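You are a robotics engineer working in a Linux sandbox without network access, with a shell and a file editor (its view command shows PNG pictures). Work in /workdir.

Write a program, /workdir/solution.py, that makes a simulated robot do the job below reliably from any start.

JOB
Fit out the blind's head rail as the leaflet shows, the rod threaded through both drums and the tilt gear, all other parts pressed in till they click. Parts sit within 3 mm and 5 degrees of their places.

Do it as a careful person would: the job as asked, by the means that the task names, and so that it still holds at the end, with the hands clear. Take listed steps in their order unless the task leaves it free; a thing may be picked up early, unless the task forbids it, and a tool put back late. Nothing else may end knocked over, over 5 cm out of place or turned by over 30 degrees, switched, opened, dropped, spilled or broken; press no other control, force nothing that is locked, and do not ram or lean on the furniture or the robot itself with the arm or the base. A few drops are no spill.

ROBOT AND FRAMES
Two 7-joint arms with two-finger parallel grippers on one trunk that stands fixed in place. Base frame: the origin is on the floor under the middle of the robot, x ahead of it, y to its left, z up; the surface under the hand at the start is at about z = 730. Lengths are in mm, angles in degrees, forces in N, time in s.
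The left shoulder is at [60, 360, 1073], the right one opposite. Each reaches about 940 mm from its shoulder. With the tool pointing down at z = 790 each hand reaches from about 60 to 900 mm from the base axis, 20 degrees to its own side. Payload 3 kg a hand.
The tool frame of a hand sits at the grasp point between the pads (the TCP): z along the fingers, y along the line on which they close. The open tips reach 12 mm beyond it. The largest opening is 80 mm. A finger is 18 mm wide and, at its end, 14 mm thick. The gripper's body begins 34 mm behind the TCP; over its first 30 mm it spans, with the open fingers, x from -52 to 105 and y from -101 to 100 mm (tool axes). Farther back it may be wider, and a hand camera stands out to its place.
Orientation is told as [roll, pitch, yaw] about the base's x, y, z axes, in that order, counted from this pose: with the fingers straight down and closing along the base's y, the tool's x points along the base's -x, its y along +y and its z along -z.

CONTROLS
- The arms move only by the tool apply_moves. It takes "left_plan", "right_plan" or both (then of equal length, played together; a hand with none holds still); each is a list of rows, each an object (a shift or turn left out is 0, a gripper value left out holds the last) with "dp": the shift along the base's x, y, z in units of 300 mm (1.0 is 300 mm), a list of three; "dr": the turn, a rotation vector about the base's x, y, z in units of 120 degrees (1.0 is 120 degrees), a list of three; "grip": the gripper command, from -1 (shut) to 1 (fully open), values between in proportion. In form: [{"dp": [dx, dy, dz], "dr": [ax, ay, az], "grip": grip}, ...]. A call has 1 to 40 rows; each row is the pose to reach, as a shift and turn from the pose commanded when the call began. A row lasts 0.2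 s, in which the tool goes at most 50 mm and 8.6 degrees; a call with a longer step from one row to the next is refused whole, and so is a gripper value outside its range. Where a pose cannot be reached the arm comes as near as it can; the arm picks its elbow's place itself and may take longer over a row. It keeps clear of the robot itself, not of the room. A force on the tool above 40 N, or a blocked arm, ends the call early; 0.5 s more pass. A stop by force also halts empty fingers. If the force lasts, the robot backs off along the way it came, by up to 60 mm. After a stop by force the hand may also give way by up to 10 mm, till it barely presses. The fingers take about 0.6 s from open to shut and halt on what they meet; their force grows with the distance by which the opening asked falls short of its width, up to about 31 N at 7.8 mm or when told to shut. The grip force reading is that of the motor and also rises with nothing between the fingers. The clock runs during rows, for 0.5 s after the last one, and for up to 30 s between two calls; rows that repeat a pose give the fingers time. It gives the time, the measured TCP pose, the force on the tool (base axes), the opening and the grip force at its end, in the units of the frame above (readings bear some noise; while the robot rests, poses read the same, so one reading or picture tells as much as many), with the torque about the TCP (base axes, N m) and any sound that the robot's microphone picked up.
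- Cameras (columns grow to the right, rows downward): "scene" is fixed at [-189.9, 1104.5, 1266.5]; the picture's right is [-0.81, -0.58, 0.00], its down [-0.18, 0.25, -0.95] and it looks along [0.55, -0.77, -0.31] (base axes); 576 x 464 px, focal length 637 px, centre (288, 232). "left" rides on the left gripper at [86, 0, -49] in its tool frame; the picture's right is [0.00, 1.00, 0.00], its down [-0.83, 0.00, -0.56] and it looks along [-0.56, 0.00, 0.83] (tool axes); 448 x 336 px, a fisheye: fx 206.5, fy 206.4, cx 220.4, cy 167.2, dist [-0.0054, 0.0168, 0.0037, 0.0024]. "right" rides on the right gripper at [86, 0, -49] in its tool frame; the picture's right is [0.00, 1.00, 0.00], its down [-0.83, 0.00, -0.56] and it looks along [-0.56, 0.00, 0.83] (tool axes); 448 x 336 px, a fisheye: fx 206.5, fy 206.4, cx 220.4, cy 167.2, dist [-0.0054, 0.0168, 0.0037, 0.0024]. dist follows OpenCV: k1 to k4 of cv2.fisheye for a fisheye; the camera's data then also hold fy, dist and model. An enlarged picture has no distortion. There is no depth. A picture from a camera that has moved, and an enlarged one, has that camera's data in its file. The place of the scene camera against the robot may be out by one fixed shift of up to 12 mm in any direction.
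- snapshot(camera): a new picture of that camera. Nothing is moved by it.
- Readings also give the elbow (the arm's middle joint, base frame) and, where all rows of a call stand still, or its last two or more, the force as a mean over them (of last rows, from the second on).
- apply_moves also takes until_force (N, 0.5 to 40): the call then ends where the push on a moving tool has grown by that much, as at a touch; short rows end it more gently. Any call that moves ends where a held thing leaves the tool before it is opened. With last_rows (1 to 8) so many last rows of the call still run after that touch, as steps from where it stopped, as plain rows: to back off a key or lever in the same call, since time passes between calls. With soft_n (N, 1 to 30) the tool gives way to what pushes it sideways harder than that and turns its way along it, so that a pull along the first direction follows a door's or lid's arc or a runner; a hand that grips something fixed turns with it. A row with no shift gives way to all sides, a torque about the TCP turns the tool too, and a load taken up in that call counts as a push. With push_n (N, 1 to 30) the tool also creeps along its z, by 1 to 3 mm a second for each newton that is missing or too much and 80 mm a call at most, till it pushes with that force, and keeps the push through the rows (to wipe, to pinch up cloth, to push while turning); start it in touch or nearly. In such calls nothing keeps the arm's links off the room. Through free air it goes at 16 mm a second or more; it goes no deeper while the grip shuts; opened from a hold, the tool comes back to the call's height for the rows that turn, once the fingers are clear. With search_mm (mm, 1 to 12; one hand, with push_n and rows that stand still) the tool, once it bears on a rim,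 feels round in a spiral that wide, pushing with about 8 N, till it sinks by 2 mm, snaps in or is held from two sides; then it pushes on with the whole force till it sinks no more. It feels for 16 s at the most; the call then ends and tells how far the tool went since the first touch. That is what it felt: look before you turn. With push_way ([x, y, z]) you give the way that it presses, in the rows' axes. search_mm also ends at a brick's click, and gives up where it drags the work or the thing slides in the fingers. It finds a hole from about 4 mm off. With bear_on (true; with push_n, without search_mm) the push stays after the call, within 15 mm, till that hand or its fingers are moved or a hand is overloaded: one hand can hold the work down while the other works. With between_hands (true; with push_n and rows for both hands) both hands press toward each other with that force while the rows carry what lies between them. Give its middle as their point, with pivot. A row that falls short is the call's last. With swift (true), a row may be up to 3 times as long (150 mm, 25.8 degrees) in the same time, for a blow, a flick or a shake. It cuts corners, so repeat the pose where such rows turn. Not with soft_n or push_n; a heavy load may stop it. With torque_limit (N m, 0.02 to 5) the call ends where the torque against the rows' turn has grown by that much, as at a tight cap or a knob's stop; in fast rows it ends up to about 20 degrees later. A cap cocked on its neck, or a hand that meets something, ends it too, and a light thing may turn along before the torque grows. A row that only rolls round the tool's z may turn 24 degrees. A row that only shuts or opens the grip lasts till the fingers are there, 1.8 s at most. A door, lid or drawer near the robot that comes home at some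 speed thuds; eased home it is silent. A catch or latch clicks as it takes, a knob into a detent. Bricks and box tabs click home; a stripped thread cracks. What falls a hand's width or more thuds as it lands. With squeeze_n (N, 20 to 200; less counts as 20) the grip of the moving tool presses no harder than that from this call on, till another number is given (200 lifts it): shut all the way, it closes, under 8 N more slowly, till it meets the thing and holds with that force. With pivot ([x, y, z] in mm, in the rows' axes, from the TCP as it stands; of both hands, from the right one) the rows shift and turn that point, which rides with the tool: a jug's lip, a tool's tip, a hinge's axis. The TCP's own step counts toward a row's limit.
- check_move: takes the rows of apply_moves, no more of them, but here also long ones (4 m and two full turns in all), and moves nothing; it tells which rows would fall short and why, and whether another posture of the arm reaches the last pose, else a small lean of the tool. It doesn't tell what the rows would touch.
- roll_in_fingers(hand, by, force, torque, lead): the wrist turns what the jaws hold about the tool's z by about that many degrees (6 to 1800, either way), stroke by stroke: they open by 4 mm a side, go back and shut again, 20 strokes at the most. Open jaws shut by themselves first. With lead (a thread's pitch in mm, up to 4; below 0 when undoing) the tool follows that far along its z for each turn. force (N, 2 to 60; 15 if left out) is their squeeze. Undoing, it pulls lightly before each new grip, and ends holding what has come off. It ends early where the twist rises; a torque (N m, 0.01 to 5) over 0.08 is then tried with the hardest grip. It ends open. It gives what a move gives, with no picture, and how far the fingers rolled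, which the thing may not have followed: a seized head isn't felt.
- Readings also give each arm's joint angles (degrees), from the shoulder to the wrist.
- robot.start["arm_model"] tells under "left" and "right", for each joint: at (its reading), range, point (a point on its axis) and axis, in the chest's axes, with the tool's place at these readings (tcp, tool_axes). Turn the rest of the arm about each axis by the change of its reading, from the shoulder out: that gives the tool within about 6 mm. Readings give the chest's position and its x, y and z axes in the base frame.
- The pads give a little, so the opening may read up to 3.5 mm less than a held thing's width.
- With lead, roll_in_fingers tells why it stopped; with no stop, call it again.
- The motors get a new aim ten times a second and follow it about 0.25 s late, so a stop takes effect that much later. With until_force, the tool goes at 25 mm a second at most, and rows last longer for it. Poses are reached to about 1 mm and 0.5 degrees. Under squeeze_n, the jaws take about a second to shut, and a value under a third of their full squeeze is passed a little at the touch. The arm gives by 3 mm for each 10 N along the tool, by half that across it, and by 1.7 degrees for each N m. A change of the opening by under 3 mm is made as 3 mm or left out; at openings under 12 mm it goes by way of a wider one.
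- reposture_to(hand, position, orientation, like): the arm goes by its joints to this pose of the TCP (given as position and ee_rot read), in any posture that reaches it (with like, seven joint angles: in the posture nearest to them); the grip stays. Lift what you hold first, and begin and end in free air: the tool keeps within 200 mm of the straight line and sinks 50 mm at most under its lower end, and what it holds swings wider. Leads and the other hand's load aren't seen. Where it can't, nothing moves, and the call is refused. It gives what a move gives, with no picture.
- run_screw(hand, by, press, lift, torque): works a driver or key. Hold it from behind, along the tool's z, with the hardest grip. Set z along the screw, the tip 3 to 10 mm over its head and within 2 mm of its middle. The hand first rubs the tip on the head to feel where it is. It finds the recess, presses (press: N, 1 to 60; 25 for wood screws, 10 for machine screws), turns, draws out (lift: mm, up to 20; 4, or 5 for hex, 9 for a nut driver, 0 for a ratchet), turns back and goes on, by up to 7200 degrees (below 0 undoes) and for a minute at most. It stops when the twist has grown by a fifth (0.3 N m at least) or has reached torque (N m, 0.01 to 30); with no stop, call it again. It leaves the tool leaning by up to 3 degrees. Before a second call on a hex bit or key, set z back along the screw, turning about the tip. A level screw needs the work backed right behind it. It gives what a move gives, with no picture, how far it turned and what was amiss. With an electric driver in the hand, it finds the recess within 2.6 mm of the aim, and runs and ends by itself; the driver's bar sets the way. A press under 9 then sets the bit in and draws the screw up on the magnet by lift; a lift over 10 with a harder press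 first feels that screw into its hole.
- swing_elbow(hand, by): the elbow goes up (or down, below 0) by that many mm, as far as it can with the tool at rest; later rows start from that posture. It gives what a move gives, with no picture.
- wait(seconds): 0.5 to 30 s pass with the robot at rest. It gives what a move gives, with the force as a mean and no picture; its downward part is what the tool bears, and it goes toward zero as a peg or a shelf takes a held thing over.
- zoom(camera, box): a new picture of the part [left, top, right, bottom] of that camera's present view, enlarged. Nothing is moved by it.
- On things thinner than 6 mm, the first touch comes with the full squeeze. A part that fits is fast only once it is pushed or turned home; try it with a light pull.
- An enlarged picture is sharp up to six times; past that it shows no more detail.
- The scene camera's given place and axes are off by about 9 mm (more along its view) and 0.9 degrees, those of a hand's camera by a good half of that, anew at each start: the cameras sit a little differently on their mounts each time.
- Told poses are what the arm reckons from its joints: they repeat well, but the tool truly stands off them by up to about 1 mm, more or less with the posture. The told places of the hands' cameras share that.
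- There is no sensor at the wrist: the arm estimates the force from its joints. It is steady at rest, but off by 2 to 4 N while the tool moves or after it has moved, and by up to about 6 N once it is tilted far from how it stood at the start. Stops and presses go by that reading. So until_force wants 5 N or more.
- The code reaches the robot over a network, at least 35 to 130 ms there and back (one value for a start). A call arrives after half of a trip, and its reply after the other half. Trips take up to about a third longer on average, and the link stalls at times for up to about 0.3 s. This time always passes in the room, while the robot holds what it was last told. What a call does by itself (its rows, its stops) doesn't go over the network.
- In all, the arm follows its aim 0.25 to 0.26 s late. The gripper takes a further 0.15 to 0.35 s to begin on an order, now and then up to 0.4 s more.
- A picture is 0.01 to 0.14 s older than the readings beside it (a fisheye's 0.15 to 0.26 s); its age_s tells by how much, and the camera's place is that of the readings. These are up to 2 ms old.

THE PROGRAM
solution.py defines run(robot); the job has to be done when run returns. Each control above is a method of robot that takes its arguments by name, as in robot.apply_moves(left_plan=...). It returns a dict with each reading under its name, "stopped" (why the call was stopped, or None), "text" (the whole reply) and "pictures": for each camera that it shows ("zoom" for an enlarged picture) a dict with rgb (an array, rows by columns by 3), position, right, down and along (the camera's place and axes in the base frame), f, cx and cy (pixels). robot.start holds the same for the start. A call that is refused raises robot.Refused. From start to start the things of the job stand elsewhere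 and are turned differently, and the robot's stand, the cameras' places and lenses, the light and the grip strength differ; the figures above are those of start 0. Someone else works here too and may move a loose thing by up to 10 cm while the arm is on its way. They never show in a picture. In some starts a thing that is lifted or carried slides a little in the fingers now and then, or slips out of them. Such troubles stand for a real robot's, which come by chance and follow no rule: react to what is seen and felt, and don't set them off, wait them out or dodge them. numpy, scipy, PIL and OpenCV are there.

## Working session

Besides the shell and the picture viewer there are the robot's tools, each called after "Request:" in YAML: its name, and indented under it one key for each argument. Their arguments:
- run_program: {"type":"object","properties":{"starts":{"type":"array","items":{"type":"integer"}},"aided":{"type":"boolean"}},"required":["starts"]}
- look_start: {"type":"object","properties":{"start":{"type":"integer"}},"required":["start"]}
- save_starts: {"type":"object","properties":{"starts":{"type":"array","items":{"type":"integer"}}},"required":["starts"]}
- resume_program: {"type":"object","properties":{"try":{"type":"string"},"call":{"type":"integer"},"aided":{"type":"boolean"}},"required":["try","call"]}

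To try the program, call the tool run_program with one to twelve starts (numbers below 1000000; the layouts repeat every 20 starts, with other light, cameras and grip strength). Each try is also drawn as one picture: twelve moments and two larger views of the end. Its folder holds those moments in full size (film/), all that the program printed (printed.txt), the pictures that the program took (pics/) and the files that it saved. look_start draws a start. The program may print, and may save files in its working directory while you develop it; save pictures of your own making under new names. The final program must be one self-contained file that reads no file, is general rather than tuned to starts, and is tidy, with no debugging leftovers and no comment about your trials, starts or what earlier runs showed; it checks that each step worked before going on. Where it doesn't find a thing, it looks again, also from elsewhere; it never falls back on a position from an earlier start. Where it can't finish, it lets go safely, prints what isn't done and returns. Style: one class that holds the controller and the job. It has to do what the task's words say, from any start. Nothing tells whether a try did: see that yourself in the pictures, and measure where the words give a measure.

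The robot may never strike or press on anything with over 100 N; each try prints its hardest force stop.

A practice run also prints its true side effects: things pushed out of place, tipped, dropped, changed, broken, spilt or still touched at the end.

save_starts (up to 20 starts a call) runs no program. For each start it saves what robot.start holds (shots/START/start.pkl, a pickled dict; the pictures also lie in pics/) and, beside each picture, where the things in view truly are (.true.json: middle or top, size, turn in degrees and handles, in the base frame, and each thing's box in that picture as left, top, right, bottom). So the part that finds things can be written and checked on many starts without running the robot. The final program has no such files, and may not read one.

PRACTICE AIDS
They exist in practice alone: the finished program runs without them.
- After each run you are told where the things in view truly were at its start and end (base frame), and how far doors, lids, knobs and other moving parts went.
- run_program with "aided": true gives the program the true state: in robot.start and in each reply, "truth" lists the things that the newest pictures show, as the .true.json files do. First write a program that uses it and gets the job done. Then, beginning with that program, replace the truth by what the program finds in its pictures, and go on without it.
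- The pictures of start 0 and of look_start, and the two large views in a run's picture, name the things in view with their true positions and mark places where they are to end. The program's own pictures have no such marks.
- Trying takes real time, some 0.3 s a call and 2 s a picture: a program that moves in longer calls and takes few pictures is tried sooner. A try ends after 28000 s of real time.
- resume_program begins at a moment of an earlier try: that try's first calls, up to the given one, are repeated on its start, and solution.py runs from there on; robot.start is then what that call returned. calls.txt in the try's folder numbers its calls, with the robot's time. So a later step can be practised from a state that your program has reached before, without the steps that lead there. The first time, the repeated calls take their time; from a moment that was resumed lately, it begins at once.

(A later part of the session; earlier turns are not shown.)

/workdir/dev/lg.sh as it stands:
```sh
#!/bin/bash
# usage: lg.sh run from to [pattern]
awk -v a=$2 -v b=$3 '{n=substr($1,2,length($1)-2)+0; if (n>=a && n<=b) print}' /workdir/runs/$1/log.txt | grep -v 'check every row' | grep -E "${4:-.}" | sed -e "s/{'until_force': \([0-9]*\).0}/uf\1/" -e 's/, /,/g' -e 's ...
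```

Request:
run_program:
  starts: [30000,31104,32207,33311,34415,35517,36618,37719,38802,39905,41010,42113]

```text
start 30000: the program ran to its end; ended at 573 s after 302 calls; force stops 0; side effects: none; picture: runs/035_start30000/film.png
truly, at the start (base frame, mm): tape drum middle [448.0, -68.0, 766.0], turned -90.0 degrees; tape drum middle [448.0, -153.0, 766.0], turned -90.0 degrees; tilt rod middle [541.0, 67.0, 769.0], turned -90.0 degrees; cord lock middle [409.0, -4.0, 756.0], turned -178.0 degrees; end plug middle [530.0, 407.0, 773.0], turned -90.0 degrees; drum cradle middle [512.0, 461.0, 769.0], turned 104.0 degrees; end plug middle [530.0, -273.0, 773.0], turned -90.0 degrees; drum cradle middle [448.0, 172.0, 769.0], turned -90.0 degrees; tilt gear middle [605.0, 361.0, 755.0], turned -136.0 degrees; centre brace middle [448.0, 87.0, 773.0], turned -90.0 degrees; head rail middle [340.0, 197.0, 768.0], turned -90.0 degrees; leaflet middle [788.0, 76.0, 863.0], turned -86.0 degrees; teal work board middle [420.0, 67.0, 751.0], turned -90.0 degrees
truly, at the end (base frame, mm): tape drum middle [339.0, 294.0, 773.0], turned -90.0 degrees; tape drum middle [340.0, 104.0, 773.0], turned 90.0 degrees; tilt rod middle [339.0, 198.0, 773.0], turned -90.0 degrees; cord lock middle [339.0, 23.0, 759.0], turned -90.0 degrees; end plug middle [339.0, 417.0, 776.0], turned -91.0 degrees; drum cradle middle [339.0, 293.0, 773.0], turned 90.0 degrees; end plug middle [339.0, -21.0, 776.0], turned -90.0 degrees; drum cradle middle [339.0, 103.0, 773.0], turned -90.0 degrees; tilt gear middle [339.0, 378.0, 776.0], turned -90.0 degrees; centre brace middle [339.0, 198.0, 776.0], turned -90.0 degrees
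end plug: the left hand was stopped: stopped in row 18 (left hand): the held thing left the tool; the commanded pose is now the measured one
The head rail is fitted out.

start 31104: the program ran to its end; ended at 522 s after 272 calls; force stops 0; side effects: none; picture: runs/035_start31104/film.png
truly, at the start (base frame, mm): tape drum middle [498.0, -218.0, 766.0], turned -90.0 degrees; tape drum middle [498.0, -303.0, 766.0], turned -90.0 degrees; tilt rod middle [591.0, -83.0, 769.0], turned -90.0 degrees; cord lock middle [398.0, -295.0, 756.0], turned 122.0 degrees; end plug middle [580.0, 257.0, 773.0], turned -90.0 degrees; drum cradle middle [485.0, 46.0, 769.0], turned 55.0 degrees; end plug middle [580.0, -423.0, 773.0], turned -90.0 degrees; drum cradle middle [490.0, 209.0, 769.0], turned 66.0 degrees; tilt gear middle [677.0, -55.0, 747.0], turned -138.0 degrees; centre brace middle [498.0, -63.0, 773.0], turned -90.0 degrees; head rail middle [390.0, 47.0, 768.0], turned -90.0 degrees; teal work board middle [470.0, -83.0, 751.0], turned -90.0 degrees; leaflet middle [827.0, -12.0, 863.0], turned -72.0 degrees
truly, at the end (base frame, mm): tape drum middle [390.0, 144.0, 773.0], turned 90.0 degrees; tape drum middle [390.0, -46.0, 773.0], turned -90.0 degrees; tilt rod middle [390.0, 49.0, 773.0], turned -90.0 degrees; cord lock middle [390.0, -127.0, 759.0], turned 90.0 degrees; end plug middle [391.0, 267.0, 776.0], turned -90.0 degrees; drum cradle middle [390.0, -47.0, 773.0], turned 90.0 degrees; end plug middle [390.0, -171.0, 776.0], turned -90.0 degrees; drum cradle middle [390.0, 143.0, 773.0], turned 90.0 degrees; tilt gear middle [390.0, 228.0, 776.0], turned -90.0 degrees; centre brace middle [390.0, 48.0, 776.0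], turned -90.0 degrees
The head rail is fitted out.

start 32207: the program ran to its end; ended at 531 s after 276 calls; force stops 0; side effects: none; picture: runs/035_start32207/film.png
truly, at the start (base frame, mm): tape drum middle [548.0, -268.0, 766.0], turned -90.0 degrees; tape drum middle [548.0, -353.0, 766.0], turned -90.0 degrees; tilt rod middle [641.0, -133.0, 769.0], turned -90.0 degrees; cord lock middle [464.0, -369.0, 756.0], turned 124.0 degrees; end plug middle [630.0, 207.0, 773.0], turned -90.0 degrees; drum cradle middle [596.0, 289.0, 762.0], turned -47.0 degrees; end plug middle [630.0, -473.0, 773.0], turned -90.0 degrees; drum cradle middle [519.0, -33.0, 769.0], turned -175.0 degrees; tilt gear middle [715.0, 80.0, 747.0], turned 94.0 degrees; centre brace middle [548.0, -113.0, 773.0], turned -90.0 degrees; head rail middle [440.0, -3.0, 768.0], turned -90.0 degrees; teal work board middle [520.0, -133.0, 751.0], turned -90.0 degrees; leaflet middle [851.0, -126.0, 863.0], turned -91.0 degrees
truly, at the end (base frame, mm): tape drum middle [440.0, 94.0, 773.0], turned -90.0 degrees; tape drum middle [440.0, -96.0, 773.0], turned -90.0 degrees; tilt rod middle [440.0, -2.0, 773.0], turned -90.0 degrees; cord lock middle [440.0, -177.0, 759.0], turned 90.0 degrees; end plug middle [441.0, 217.0, 776.0], turned -90.0 degrees; drum cradle middle [440.0, 93.0, 773.0], turned -90.0 degrees; end plug middle [440.0, -221.0, 776.0], turned -90.0 degrees; drum cradle middle [440.0, -97.0, 773.0], turned 90.0 degrees; tilt gear middle [440.0, 178.0, 776.0], turned 90.0 degrees; centre brace middle [440.0, -2.0, 776.0], turned -90.0 degrees
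The head rail is fitted out.

start 33311: the program ran to its end; ended at 469 s after 272 calls; force stops 0; side effects: none; picture: runs/035_start33311/film.png
truly, at the start (base frame, mm): tape drum middle [498.0, -68.0, 766.0], turned -90.0 degrees; tape drum middle [498.0, -153.0, 766.0], turned -90.0 degrees; tilt rod middle [591.0, 67.0, 769.0], turned -90.0 degrees; cord lock middle [504.0, 27.0, 756.0], turned -84.0 degrees; end plug middle [580.0, 407.0, 773.0], turned -90.0 degrees; drum cradle middle [491.0, 422.0, 769.0], turned 8.0 degrees; end plug middle [580.0, -273.0, 773.0], turned -90.0 degrees; drum cradle middle [489.0, 200.0, 769.0], turned 50.0 degrees; tilt gear middle [672.0, 381.0, 755.0], turned 37.0 degrees; centre brace middle [498.0, 87.0, 773.0], turned -90.0 degrees; head rail middle [390.0, 197.0, 768.0], turned -90.0 degrees; leaflet middle [804.0, 1.0, 863.0], turned -94.0 degrees; teal work board middle [470.0, 67.0, 751.0], turned -90.0 degrees
truly, at the end (base frame, mm): tape drum middle [389.0, 294.0, 773.0], turned -90.0 degrees; tape drum middle [389.0, 103.0, 773.0], turned -90.0 degrees; tilt rod middle [389.0, 197.0, 773.0], turned -90.0 degrees; cord lock middle [389.0, 23.0, 759.0], turned -90.0 degrees; end plug middle [389.0, 417.0, 776.0], turned -90.0 degrees; drum cradle middle [389.0, 293.0, 773.0], turned 90.0 degrees; end plug middle [389.0, -21.0, 776.0], turned -90.0 degrees; drum cradle middle [389.0, 103.0, 773.0], turned 90.0 degrees; tilt gear middle [389.0, 378.0, 776.0], turned 90.0 degrees; centre brace middle [389.0, 198.0, 776.0], turned -90.0 degrees
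cord lock: the fingers did not get hold of it
The head rail is fitted out.

start 34415: the program ran to its end; ended at 476 s after 258 calls; force stops 0; side effects: none; picture: runs/035_start34415/film.png
truly, at the start (base frame, mm): tape drum middle [498.0, -168.0, 766.0], turned -90.0 degrees; tape drum middle [498.0, -253.0, 766.0], turned -90.0 degrees; tilt rod middle [591.0, -33.0, 769.0], turned -90.0 degrees; cord lock middle [431.0, -181.0, 756.0], turned 38.0 degrees; end plug middle [580.0, 307.0, 773.0], turned -90.0 degrees; drum cradle middle [484.0, 208.0, 769.0], turned -168.0 degrees; end plug middle [580.0, -373.0, 773.0], turned -90.0 degrees; drum cradle middle [511.0, 62.0, 769.0], turned 149.0 degrees; tilt gear middle [597.0, 260.0, 773.0], turned 94.0 degrees; centre brace middle [498.0, -13.0, 773.0], turned -90.0 degrees; head rail middle [390.0, 97.0, 768.0], turned -90.0 degrees; teal work board middle [470.0, -33.0, 751.0], turned -90.0 degrees; leaflet middle [834.0, -60.0, 863.0], turned -91.0 degrees
truly, at the end (base frame, mm): tape drum middle [390.0, 193.0, 773.0], turned -90.0 degrees; tape drum middle [390.0, 3.0, 773.0], turned -90.0 degrees; tilt rod middle [390.0, 98.0, 773.0], turned -90.0 degrees; cord lock middle [390.0, -78.0, 759.0], turned 90.0 degrees; end plug middle [390.0, 316.0, 776.0], turned -89.0 degrees; drum cradle middle [390.0, 192.0, 773.0], turned -90.0 degrees; end plug middle [390.0, -122.0, 776.0], turned -90.0 degrees; drum cradle middle [390.0, 2.0, 773.0], turned 90.0 degrees; tilt gear middle [390.0, 277.0, 776.0], turned 90.0 degrees; centre brace middle [390.0, 97.0, 776.0], turned -90.0 degrees
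cord lock: it is no longer where it was found
The head rail is fitted out.

start 35517: the program ran to its end; ended at 572 s after 308 calls; force stops 0; side effects: none; picture: runs/035_start35517/film.png
truly, at the start (base frame, mm): tape drum middle [448.0, -168.0, 766.0], turned -90.0 degrees; tape drum middle [448.0, -253.0, 766.0], turned -90.0 degrees; tilt rod middle [541.0, -33.0, 769.0], turned -90.0 degrees; cord lock middle [432.0, -92.0, 756.0], turned 28.0 degrees; end plug middle [530.0, 307.0, 773.0], turned -90.0 degrees; drum cradle middle [454.0, 311.0, 769.0], turned -56.0 degrees; end plug middle [530.0, -373.0, 773.0], turned -90.0 degrees; drum cradle middle [427.0, 165.0, 769.0], turned 140.0 degrees; tilt gear middle [566.0, 261.0, 773.0], turned 74.0 degrees; centre brace middle [448.0, -13.0, 773.0], turned -90.0 degrees; head rail middle [340.0, 97.0, 768.0], turned -90.0 degrees; leaflet middle [792.0, 15.0, 863.0], turned -71.0 degrees; teal work board middle [420.0, -33.0, 751.0], turned -90.0 degrees
truly, at the end (base frame, mm): tape drum middle [340.0, 194.0, 773.0], turned 90.0 degrees; tape drum middle [340.0, 4.0, 773.0], turned -90.0 degrees; tilt rod middle [340.0, 97.0, 773.0], turned -90.0 degrees; cord lock middle [340.0, -77.0, 759.0], turned -90.0 degrees; end plug middle [339.0, 317.0, 776.0], turned -90.0 degrees; drum cradle middle [339.0, 193.0, 773.0], turned -90.0 degrees; end plug middle [341.0, -121.0, 776.0], turned -90.0 degrees; drum cradle middle [340.0, 3.0, 773.0], turned 90.0 degrees; tilt gear middle [339.0, 278.0, 776.0], turned 90.0 degrees; centre brace middle [340.0, 98.0, 776.0], turned -90.0 degrees
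tape drum: the right hand was stopped: stopped in row 1 (right hand): the held thing left the tool; the commanded pose is now the measured one
The head rail is fitted out.

start 36618: the program ran to its end; ended at 542 s after 289 calls; force stops 1, the hardest at 40 N; side effects: none; picture: runs/035_start36618/film.png
truly, at the start (base frame, mm): tape drum middle [448.0, -68.0, 766.0], turned -90.0 degrees; tape drum middle [448.0, -153.0, 766.0], turned -90.0 degrees; tilt rod middle [541.0, 67.0, 769.0], turned -90.0 degrees; cord lock middle [455.0, 206.0, 756.0], turned 132.0 degrees; end plug middle [530.0, 407.0, 773.0], turned -90.0 degrees; drum cradle middle [470.0, 324.0, 769.0], turned -23.0 degrees; end plug middle [530.0, -273.0, 773.0], turned -90.0 degrees; drum cradle middle [390.0, -122.0, 769.0], turned -167.0 degrees; tilt gear middle [605.0, 59.0, 755.0], turned -35.0 degrees; centre brace middle [448.0, 87.0, 773.0], turned -90.0 degrees; leaflet middle [793.0, 99.0, 863.0], turned -87.0 degrees; head rail middle [340.0, 197.0, 768.0], turned -90.0 degrees; teal work board middle [420.0, 67.0, 751.0], turned -90.0 degrees
truly, at the end (base frame, mm): tape drum middle [340.0, 294.0, 773.0], turned -90.0 degrees; tape drum middle [340.0, 104.0, 773.0], turned 90.0 degrees; tilt rod middle [340.0, 197.0, 773.0], turned -90.0 degrees; cord lock middle [340.0, 23.0, 759.0], turned 90.0 degrees; end plug middle [340.0, 417.0, 776.0], turned 90.0 degrees; drum cradle middle [340.0, 293.0, 773.0], turned 90.0 degrees; end plug middle [340.0, -21.0, 776.0], turned -90.0 degrees; drum cradle middle [340.0, 103.0, 773.0], turned -90.0 degrees; tilt gear middle [340.0, 378.0, 776.0], turned 90.0 degrees; centre brace middle [340.0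, 198.0, 776.0], turned -90.0 degrees
The head rail is fitted out.

start 37719: the program ran to its end; ended at 534 s after 275 calls; force stops 1, the hardest at 40 N; side effects: none; picture: runs/035_start37719/film.png
truly, at the start (base frame, mm): tape drum middle [598.0, -118.0, 766.0], turned -90.0 degrees; tape drum middle [598.0, -203.0, 766.0], turned -90.0 degrees; tilt rod middle [691.0, 17.0, 769.0], turned -90.0 degrees; cord lock middle [562.0, -26.0, 756.0], turned 47.0 degrees; end plug middle [680.0, 357.0, 773.0], turned -90.0 degrees; drum cradle middle [622.0, 96.0, 769.0], turned 85.0 degrees; end plug middle [680.0, -323.0, 773.0], turned -90.0 degrees; drum cradle middle [641.0, 445.0, 759.0], turned -96.0 degrees; tilt gear middle [674.0, 266.0, 773.0], turned -69.0 degrees; centre brace middle [598.0, 37.0, 773.0], turned -90.0 degrees; head rail middle [490.0, 147.0, 768.0], turned -90.0 degrees; teal work board middle [570.0, 17.0, 751.0], turned -90.0 degrees
truly, at the end (base frame, mm): tape drum middle [489.0, 244.0, 773.0], turned -90.0 degrees; tape drum middle [489.0, 54.0, 773.0], turned -90.0 degrees; tilt rod middle [489.0, 147.0, 773.0], turned -90.0 degrees; cord lock middle [489.0, -27.0, 759.0], turned 90.0 degrees; end plug middle [489.0, 367.0, 776.0], turned -90.0 degrees; drum cradle middle [489.0, 53.0, 773.0], turned 90.0 degrees; end plug middle [489.0, -71.0, 776.0], turned -90.0 degrees; drum cradle middle [489.0, 243.0, 773.0], turned -90.0 degrees; tilt gear middle [489.0, 328.0, 776.0], turned -91.0 degrees; centre brace middle [489.0, 148.0, 776.0], turned -90.0 degrees
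tilt rod: it is held too far forward to reach through the drum
The head rail is fitted out.

start 38802: the program ran to its end; ended at 546 s after 297 calls; force stops 0; side effects: none; picture: runs/035_start38802/film.png
truly, at the start (base frame, mm): tape drum middle [448.0, -218.0, 766.0], turned -90.0 degrees; tape drum middle [448.0, -303.0, 766.0], turned -90.0 degrees; tilt rod middle [541.0, -83.0, 769.0], turned -90.0 degrees; cord lock middle [372.0, -337.0, 756.0], turned 174.0 degrees; end plug middle [530.0, 257.0, 773.0], turned -90.0 degrees; drum cradle middle [474.0, 102.0, 769.0], turned -103.0 degrees; end plug middle [530.0, -423.0, 773.0], turned -90.0 degrees; drum cradle middle [433.0, 186.0, 769.0], turned -167.0 degrees; tilt gear middle [609.0, 249.0, 755.0], turned 90.0 degrees; centre brace middle [448.0, -63.0, 773.0], turned -90.0 degrees; leaflet middle [741.0, -148.0, 863.0], turned -95.0 degrees; head rail middle [340.0, 47.0, 768.0], turned -90.0 degrees; teal work board middle [420.0, -83.0, 751.0], turned -90.0 degrees
truly, at the end (base frame, mm): tape drum middle [340.0, 143.0, 773.0], turned 90.0 degrees; tape drum middle [340.0, -46.0, 773.0], turned -90.0 degrees; tilt rod middle [340.0, 47.0, 773.0], turned -90.0 degrees; cord lock middle [340.0, -127.0, 759.0], turned 90.0 degrees; end plug middle [340.0, 267.0, 776.0], turned -90.0 degrees; drum cradle middle [340.0, -47.0, 773.0], turned -90.0 degrees; end plug middle [339.0, -171.0, 776.0], turned -90.0 degrees; drum cradle middle [340.0, 143.0, 773.0], turned -90.0 degrees; tilt gear middle [340.0, 228.0, 776.0], turned 90.0 degrees; centre brace middle [340.0, 48.0, 776.0], turned -90.0 degrees
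The head rail is fitted out.

start 39905: the program ran to its end; ended at 551 s after 304 calls; force stops 0; side effects: none; picture: runs/035_start39905/film.png
truly, at the start (base frame, mm): tape drum middle [448.0, -118.0, 766.0], turned -90.0 degrees; tape drum middle [448.0, -203.0, 766.0], turned -90.0 degrees; tilt rod middle [541.0, 17.0, 769.0], turned -90.0 degrees; cord lock middle [365.0, -236.0, 756.0], turned 9.0 degrees; end plug middle [530.0, 357.0, 773.0], turned -90.0 degrees; drum cradle middle [414.0, 96.0, 769.0], turned 30.0 degrees; end plug middle [530.0, -323.0, 773.0], turned -90.0 degrees; drum cradle middle [455.0, -26.0, 769.0], turned -144.0 degrees; tilt gear middle [611.0, 375.0, 755.0], turned -97.0 degrees; centre brace middle [448.0, 37.0, 773.0], turned -90.0 degrees; leaflet middle [708.0, 20.0, 863.0], turned -93.0 degrees; teal work board middle [420.0, 17.0, 751.0], turned -90.0 degrees
truly, at the end (base frame, mm): tape drum middle [339.0, 244.0, 773.0], turned 90.0 degrees; tape drum middle [340.0, 54.0, 773.0], turned -90.0 degrees; tilt rod middle [340.0, 148.0, 773.0], turned -90.0 degrees; cord lock middle [340.0, -27.0, 759.0], turned -90.0 degrees; end plug middle [339.0, 367.0, 776.0], turned 90.0 degrees; drum cradle middle [339.0, 243.0, 773.0], turned 90.0 degrees; end plug middle [340.0, -70.0, 776.0], turned -90.0 degrees; drum cradle middle [340.0, 53.0, 773.0], turned -90.0 degrees; tilt gear middle [339.0, 328.0, 776.0], turned -90.0 degrees; centre brace middle [340.0, 148.0, 776.0], turned -90.0 degrees
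tape drum: the right hand was stopped: stopped in row 10 (right hand): the held thing left the tool; the commanded pose is now the measured one
The head rail is fitted out.

start 41010: the program ran to its end; ended at 491 s after 262 calls; force stops 0; side effects: none; picture: runs/035_start41010/film.png
truly, at the start (base frame, mm): tape drum middle [598.0, -218.0, 766.0], turned -90.0 degrees; tape drum middle [598.0, -303.0, 766.0], turned -90.0 degrees; tilt rod middle [691.0, -83.0, 769.0], turned -90.0 degrees; cord lock middle [584.0, -113.0, 756.0], turned 12.0 degrees; end plug middle [680.0, 257.0, 773.0], turned -90.0 degrees; drum cradle middle [756.0, 325.0, 759.0], turned -10.0 degrees; end plug middle [680.0, -423.0, 773.0], turned -90.0 degrees; drum cradle middle [622.0, 178.0, 769.0], turned 49.0 degrees; tilt gear middle [757.0, 136.0, 755.0], turned -171.0 degrees; centre brace middle [598.0, -63.0, 773.0], turned -90.0 degrees; head rail middle [490.0, 47.0, 768.0], turned -90.0 degrees; teal work board middle [570.0, -83.0, 751.0], turned -90.0 degrees; leaflet middle [922.0, -140.0, 863.0], turned -101.0 degrees
truly, at the end (base frame, mm): tape drum middle [490.0, 144.0, 773.0], turned -90.0 degrees; tape drum middle [491.0, -46.0, 773.0], turned -90.0 degrees; tilt rod middle [491.0, 48.0, 773.0], turned -90.0 degrees; cord lock middle [491.0, -127.0, 759.0], turned -90.0 degrees; end plug middle [490.0, 266.0, 776.0], turned -90.0 degrees; drum cradle middle [490.0, 143.0, 773.0], turned 90.0 degrees; end plug middle [491.0, -171.0, 776.0], turned -90.0 degrees; drum cradle middle [491.0, -47.0, 773.0], turned 90.0 degrees; tilt gear middle [490.0, 228.0, 776.0], turned -90.0 degrees; centre brace middle [491.0, 48.0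, 776.0], turned -90.0 degrees
The head rail is fitted out.

start 42113: the program ran to its end; ended at 558 s after 317 calls; force stops 0; side effects: none; picture: runs/035_start42113/film.png
truly, at the start (base frame, mm): tape drum middle [448.0, -118.0, 766.0], turned -90.0 degrees; tape drum middle [448.0, -203.0, 766.0], turned -90.0 degrees; tilt rod middle [541.0, 17.0, 769.0], turned -90.0 degrees; cord lock middle [402.0, -20.0, 756.0], turned 10.0 degrees; end plug middle [530.0, 357.0, 773.0], turned -90.0 degrees; drum cradle middle [483.0, 409.0, 769.0], turned 51.0 degrees; end plug middle [530.0, -323.0, 773.0], turned -90.0 degrees; drum cradle middle [448.0, 190.0, 769.0], turned -118.0 degrees; tilt gear middle [507.0, 307.0, 773.0], turned 89.0 degrees; centre brace middle [448.0, 37.0, 773.0], turned -90.0 degrees; head rail middle [340.0, 147.0, 768.0], turned -90.0 degrees; teal work board middle [420.0, 17.0, 751.0], turned -90.0 degrees; leaflet middle [771.0, 76.0, 863.0], turned -107.0 degrees
truly, at the end (base frame, mm): tape drum middle [340.0, 244.0, 773.0], turned 90.0 degrees; tape drum middle [340.0, 54.0, 773.0], turned 90.0 degrees; tilt rod middle [340.0, 147.0, 773.0], turned -90.0 degrees; cord lock middle [340.0, -27.0, 759.0], turned 90.0 degrees; end plug middle [341.0, 367.0, 776.0], turned 91.0 degrees; drum cradle middle [340.0, 243.0, 773.0], turned 90.0 degrees; end plug middle [340.0, -70.0, 776.0], turned -90.0 degrees; drum cradle middle [340.0, 53.0, 773.0], turned -90.0 degrees; tilt gear middle [341.0, 328.0, 776.0], turned 90.0 degrees; centre brace middle [340.0, 148.0, 776.0], turned -90.0 degrees
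The head rail is fitted out.
```

```bash
cd /workdir/dev; python3 sm.py 035 | sed -e 's/: the \(left\|right\) hand was stopped: stopped in row[^|]*/ DROP /g' -e 's/uu*/u/g' | cut -c1-300; for r in 36618 37719; do grep -n "stopped in row" ../runs/035_start$r/log.txt | grep -v "as much as was asked" | cut -c1-260; done
```

```text
035_start30000  |24 lo MOVE* |73 ge* |89 plu !103: end plug DROP |103 pl* |128 cru* |148 cr* |163 dr |179 dru |199 ro 189.4 208.0 209.5 |251 br* |267 pl*u real 1082 sim 573.1
035_start31104  |24 lo* |61 geu g75 MOVE MOVE* |104 pl* |120 cr* |135 cr* |150 dr |166 dr |181 ro mf0.63@211 189.0 209.1 209.9 |227 br* |242 pl* real 987 sim 521.7
035_start32207  |24 lo* |65 ge MOVE MOVE* |105 pl* |118 cr* |133 cr* |149 dr |164 dr |179 ro 190.4 208.2 209.9 |225 br g236* PUSH |246 pl* mf0.63@274 real 1063 sim 530.9
035_start33311  |24 lo g49 !51: cord lock: the fingers did not get hold of it |51 lo* |73 ge* |88 pl* |103 cr* |118 cr* |133 dr |148 dr |164 ro 162.7 190.1 208.3 208.5 |225 br* |241 pl* real 943 sim 468.7
035_start34415  |24 lo !48: cord lock: it is no longer where it was found |48 lo* |70 ge* |85 pl* |100 cr* |115 cr* |131 dr |147 dr |163 ro 189.6 208.3 210.1 |213 br* |229 pl* real 928 sim 475.8
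035_start35517  |24 lo* |63 ge* |79 pl MOVEu* |112 cru* |131 cr* |147 dru !158: tape drum DROP |158 dr |183 dr |198 rou 190.9 208.3u 209.1 |261 br* |277 pl* mf0.76@298 mf0.63@304 real 1081 sim 571.6
035_start36618  |24 lo* LIMIT@61 |64 ge* |80 plu* |103 cru* |126 cr* |141 dru |165 dru |186 ro 192.6 207.4 208.4 |238 br* |254 pl*u real 1013 sim 541.6
035_start37719  |24 lo* LIMIT@64 |67 ge* |82 pl* |97 cr* |112 cr* mf0.90@126 |126 dr |141 dr |157 ro !190: tilt rod: it is held too far forward to reach through the d |190 ro mf0.76@212 190.9 209.1 208.1 |228 br* |244 pl* mf0.63@263 real 1093 sim 533.6
035_start38802  |24 lou REFUSED@62 oor@63u* |80 geu g103* |107 pl* |123 cru* |144 cr* |159 dr |175 dr |190 rou 190.6 208.3 208.8 |245 bru* |267 pl* real 1071 sim 546.2
035_start39905  |24 lo* |64 ge* |80 plu* |103 cr* |118 cru* |142 dru !154: tape drum DROP |154 dr |179 dr |194 rou 189.3 208.2 209.0 |247 br* |263 pl mf1.58@279u* PUSH mf0.64@303 real 1038 sim 550.7
035_start41010  |24 lo* |62 ge* |78 pl* |93 cr MOVE* |120 cr* |135 dr |151 dr |166 ro 190.1 205.8 210.9 207.5 209.2 |217 br* |232 pl g243* real 988 sim 490.5
035_start42113  |24 lo MOVE g70* |80 ge* |96 plu mf1.07@119 g121 PUSH mf0.81@125 g127* PUSH |131 cr* |146 cru* |169 dru |190 dr |205 rou 182.0 206.1 208.0u 208.3 |270 br* |286 pl* mf0.70@307 real 992 sim 557.8
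97:[61]   t125.8 R n20 p[340.8, 22.6, 773.4] r[0.1, 0.0, -0.2] F[0.4, -0.4, 0.3] o28.8 {'until_force': 28.3} ['heard: snap'] stopped in row 9 (right hand): force passed its limit at 40 N (the readings are from after the stop); the comm
115:[64]   t165.2 L n20 p[490.0, -28.3, 773.2] r[0.2, 0.0, 0.1] F[0.9, 1.1, 2.8] o28.7 {'until_force': 27.8} ['heard: snap'] stopped in row 12 (left hand): force passed its limit at 40 N (the readings are from after the stop); the comm
```

```bash
cd /workdir/dev; W=170 bash lg.sh 035_start42113 112 131 | grep -v "register\|reposture" | cut -c1-150; W=170 bash lg.sh 035_start33311 200 216 | grep -v "register\|rod_end" | cut -c1-150
```

```text
[112] t196.5 L n2 p[340.1,365.8,857.4] r[-0.4,2.3,90.2] F[-0.2,-0.1,0.8] o49.6 
[113] t197.5 L n2 p[340.9,365.7,857.6] r[0.4,2.0,90.2] F[-0.8,0.6,0.7] o49.6 
[114] t198.5 L n2 p[340.7,365.7,857.5] r[-0.1,2.1,89.7] F[-0.3,0.3,0.5] o49.6 
[115] t201.3 L n3 p[340.1,365.4,808.2] r[0.0,2.1,90.1] F[-0.3,1.4,2.4] o49.6 uf12 
[116] t204.6 L n20 p[340.2,366.1,805.9] r[-0.2,2.1,90.1] F[0.2,1.1,1.1] o49.6 {'until_force': 26.6} stopped in row 13 (left hand): force changed by as
[117] t206.0 L n2 p[340.2,365.2,805.9] r[-0.2,2.1,90.1] F[0.4,1.5,0.2] o57.6 
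[118] t207.8 L n6 p[339.9,367.2,860.7] r[-0.2,2.1,90.1] F[1.7,0.5,-0.6] o57.6 
[119] best_fit -> (<[340.9,366.4,753.7] [0.8,0.2,-179.3]>,0.90) 0.1s
[119] misfit -> 1.07 0.4s
[120] t211.9 L n14 p[343.1,366.4,831.6] r[0.3,10.2,-0.1] F[0.2,0.6,0.7] o0.0 
[121] t213.4 L n2 p[343.2,366.1,818.2] r[0.3,10.2,-0.1] F[0.6,0.3,2.8] o0.0 uf12 stopped in row 2 (left hand): force changed by as much as was asked; 
[122] t216.2 L n20 p[343.3,366.1,818.1] r[0.3,10.2,-0.1] F[-0.3,0.4,3.9] o0.0 {'until_force': 27.2} stopped in row 11 (left hand): force changed by as
[123] t217.2 L n2 p[343.3,366.1,818.1] r[0.3,10.2,0.0] F[-0.6,0.5,2.7] o0.0 
[124] t219.1 L n6 p[352.5,365.4,871.7] r[0.4,10.2,0.0] F[0.1,-1.1,0.2] o0.0 
[124] push_home -> None 0.3s
[125] best_fit -> (<[340.8,366.4,753.0] [-0.1,0.4,-178.7]>,0.87) 0.1s
[125] misfit -> 0.81 0.5s
[126] t220.8 L n2 p[343.1,366.5,831.1] r[0.1,10.0,0.0] F[1.4,1.7,0.5] o0.0 
[127] t222.5 L n2 p[343.0,366.6,818.0] r[0.2,10.0,0.0] F[0.8,-0.1,2.4] o0.0 uf12 stopped in row 2 (left hand): force changed by as much as was asked; 
[128] t226.2 L n20 p[343.7,366.9,814.3] r[0.2,9.9,0.0] F[1.4,1.6,4.0] o0.0 {'until_force': 30.6} ['heard: snap'] stopped in row 16 (left hand): force 
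[129] t227.2 L n2 p[343.7,366.9,814.3] r[0.2,9.9,0.0] F[1.2,1.1,4.0] o0.0 
[130] t229.1 L n6 p[352.3,366.5,867.8] r[0.2,10.0,0.0] F[-0.6,-1.8,-0.6] o0.0 
[130] push_home -> None 0.3s
[131] best_fit -> (<[340.6,366.5,750.3] [0.0,0.1,-178.9]>,0.85) 0.1s
[131] misfit -> 0.30 0.4s
[131] STEP cradle 95
[131] choose -> {hand=left grip={pose=<[-6.0,0.0,24.0] [180.0,-0.0,0.0]> width=46.00 cost=0.00} opening=60.00} 0.2s
[200] t341.6 R n2 p[389.5,21.6,782.1] r[0.0,-0.2,89.9] F[1.0,1.4,0.7] o5.9 
[201] t342.6 R n2 p[389.7,21.7,782.8] r[0.5,0.0,89.9] F[-0.1,1.0,1.9] o5.9 
[202] t345.0 R n9 p[388.7,59.5,782.5] r[-0.4,0.0,89.9] F[0.4,0.6,-0.2] o5.9 uf12 
[203] best_fit -> (<[390.2,292.9,757.1] [-0.1,0.0,-0.2]>,0.73) 0.2s
[203] misfit -> 0.29 1.0s
[204] t347.9 L n6 p[579.8,510.1,1040.2] r[-0.1,0.4,-0.2] F[0.9,0.3,1.3] o0.0 
[205] t349.3 R n2 p[389.5,58.5,781.7] r[-0.4,0.0,89.9] F[-0.1,1.0,1.1] o14.8 
[206] t354.5 R n4 p[388.6,-52.8,781.2] r[0.1,0.1,89.9] F[-0.3,1.2,1.1] o14.8 uf12 
[207] t355.9 R n2 p[388.9,-52.6,781.4] r[0.1,0.2,89.9] F[-0.5,1.2,2.0] o5.9 
[208] t359.3 R n13 p[388.8,3.6,781.3] r[0.1,0.2,89.9] F[0.1,0.3,1.6] o5.9 uf12 
[209] t360.3 R n2 p[390.1,2.7,781.3] r[0.3,-0.1,90.0] F[-1.0,-0.2,2.1] o5.9 
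[210] t361.3 R n2 p[389.8,3.4,780.6] r[-0.2,-0.3,90.0] F[-0.7,-1.0,3.6] o5.9 
[211] t362.3 R n2 p[388.8,3.3,781.1] r[-0.4,0.1,89.5] F[0.0,0.9,3.1] o5.9 
[212] t365.1 R n14 p[389.5,24.2,779.8] r[0.6,0.2,89.8] F[0.2,1.5,2.1] o5.9 uf20 stopped in row 11 (right hand): force changed by as much as was asked;
[213] threaded_tip -> 162.69 0.6s
[214] t367.0 R n3 p[389.3,13.8,781.6] r[-0.3,-0.2,89.8] F[0.0,2.3,2.1] o5.9 uf12 
[215] t368.0 R n2 p[389.1,14.3,781.3] r[-0.3,-0.1,90.1] F[1.1,1.6,1.3] o5.9 
[216] t369.0 R n2 p[389.3,15.1,781.2] r[0.2,-0.1,90.1] F[-0.2,1.0,2.8] o5.9 
```

```bash
cd /workdir; ls; ls dev; ls dev/src; wc -l dev/src/*.py; grep -n "PRESS" dev/src/*.py
```

```text
__pycache__
dev
pics
runs
shots
solution.py
start0
b.py
base.py
base2.py
build.py
dry.py
dry2.sh
ed.py
jl.py
k1.py
k2.py
last_good_dev.py
ld.py
lg.sh
mk_test.py
mont.py
ortho.py
out
rec.py
replay.py
rl.py
run_job.py
run_survey.py
sm.py
sol.py
src
src_018
src_020
src_026
src_031
src_035
src_before_arms
t1.py
t10.py
t11.py
t12.py
t13.py
t14.py
t15.py
t16.py
t17.py
t18.py
t19.py
t2.py
t20.py
t21.py
t22.py
t23.py
t24.py
t25.py
t26.py
t27.py
t28.py
t29.py
t3.py
t30.py
t31.py
t4.py
t5.py
t6.py
t7.py
t8.py
t9.py
tv.py
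unused.py
10_geom.py
20_models.py
30_vision.py
40_grips.py
42_arms.py
45_plans.py
50_job.py
60_steps.py
   171 dev/src/10_geom.py
   115 dev/src/20_models.py
   497 dev/src/30_vision.py
    90 dev/src/40_grips.py
    90 dev/src/42_arms.py
   148 dev/src/45_plans.py
   332 dev/src/50_job.py
   521 dev/src/60_steps.py
  1964 total
dev/src/40_grips.py:15:PRESS = 29.0
dev/src/60_steps.py:158:    def press(self, hand, force=PRESS):
dev/src/60_steps.py:200:    def push_home(self, hand, part, force=PRESS):
dev/src/60_steps.py:256:        for force in (PRESS + 1, PRESS + 4):
```

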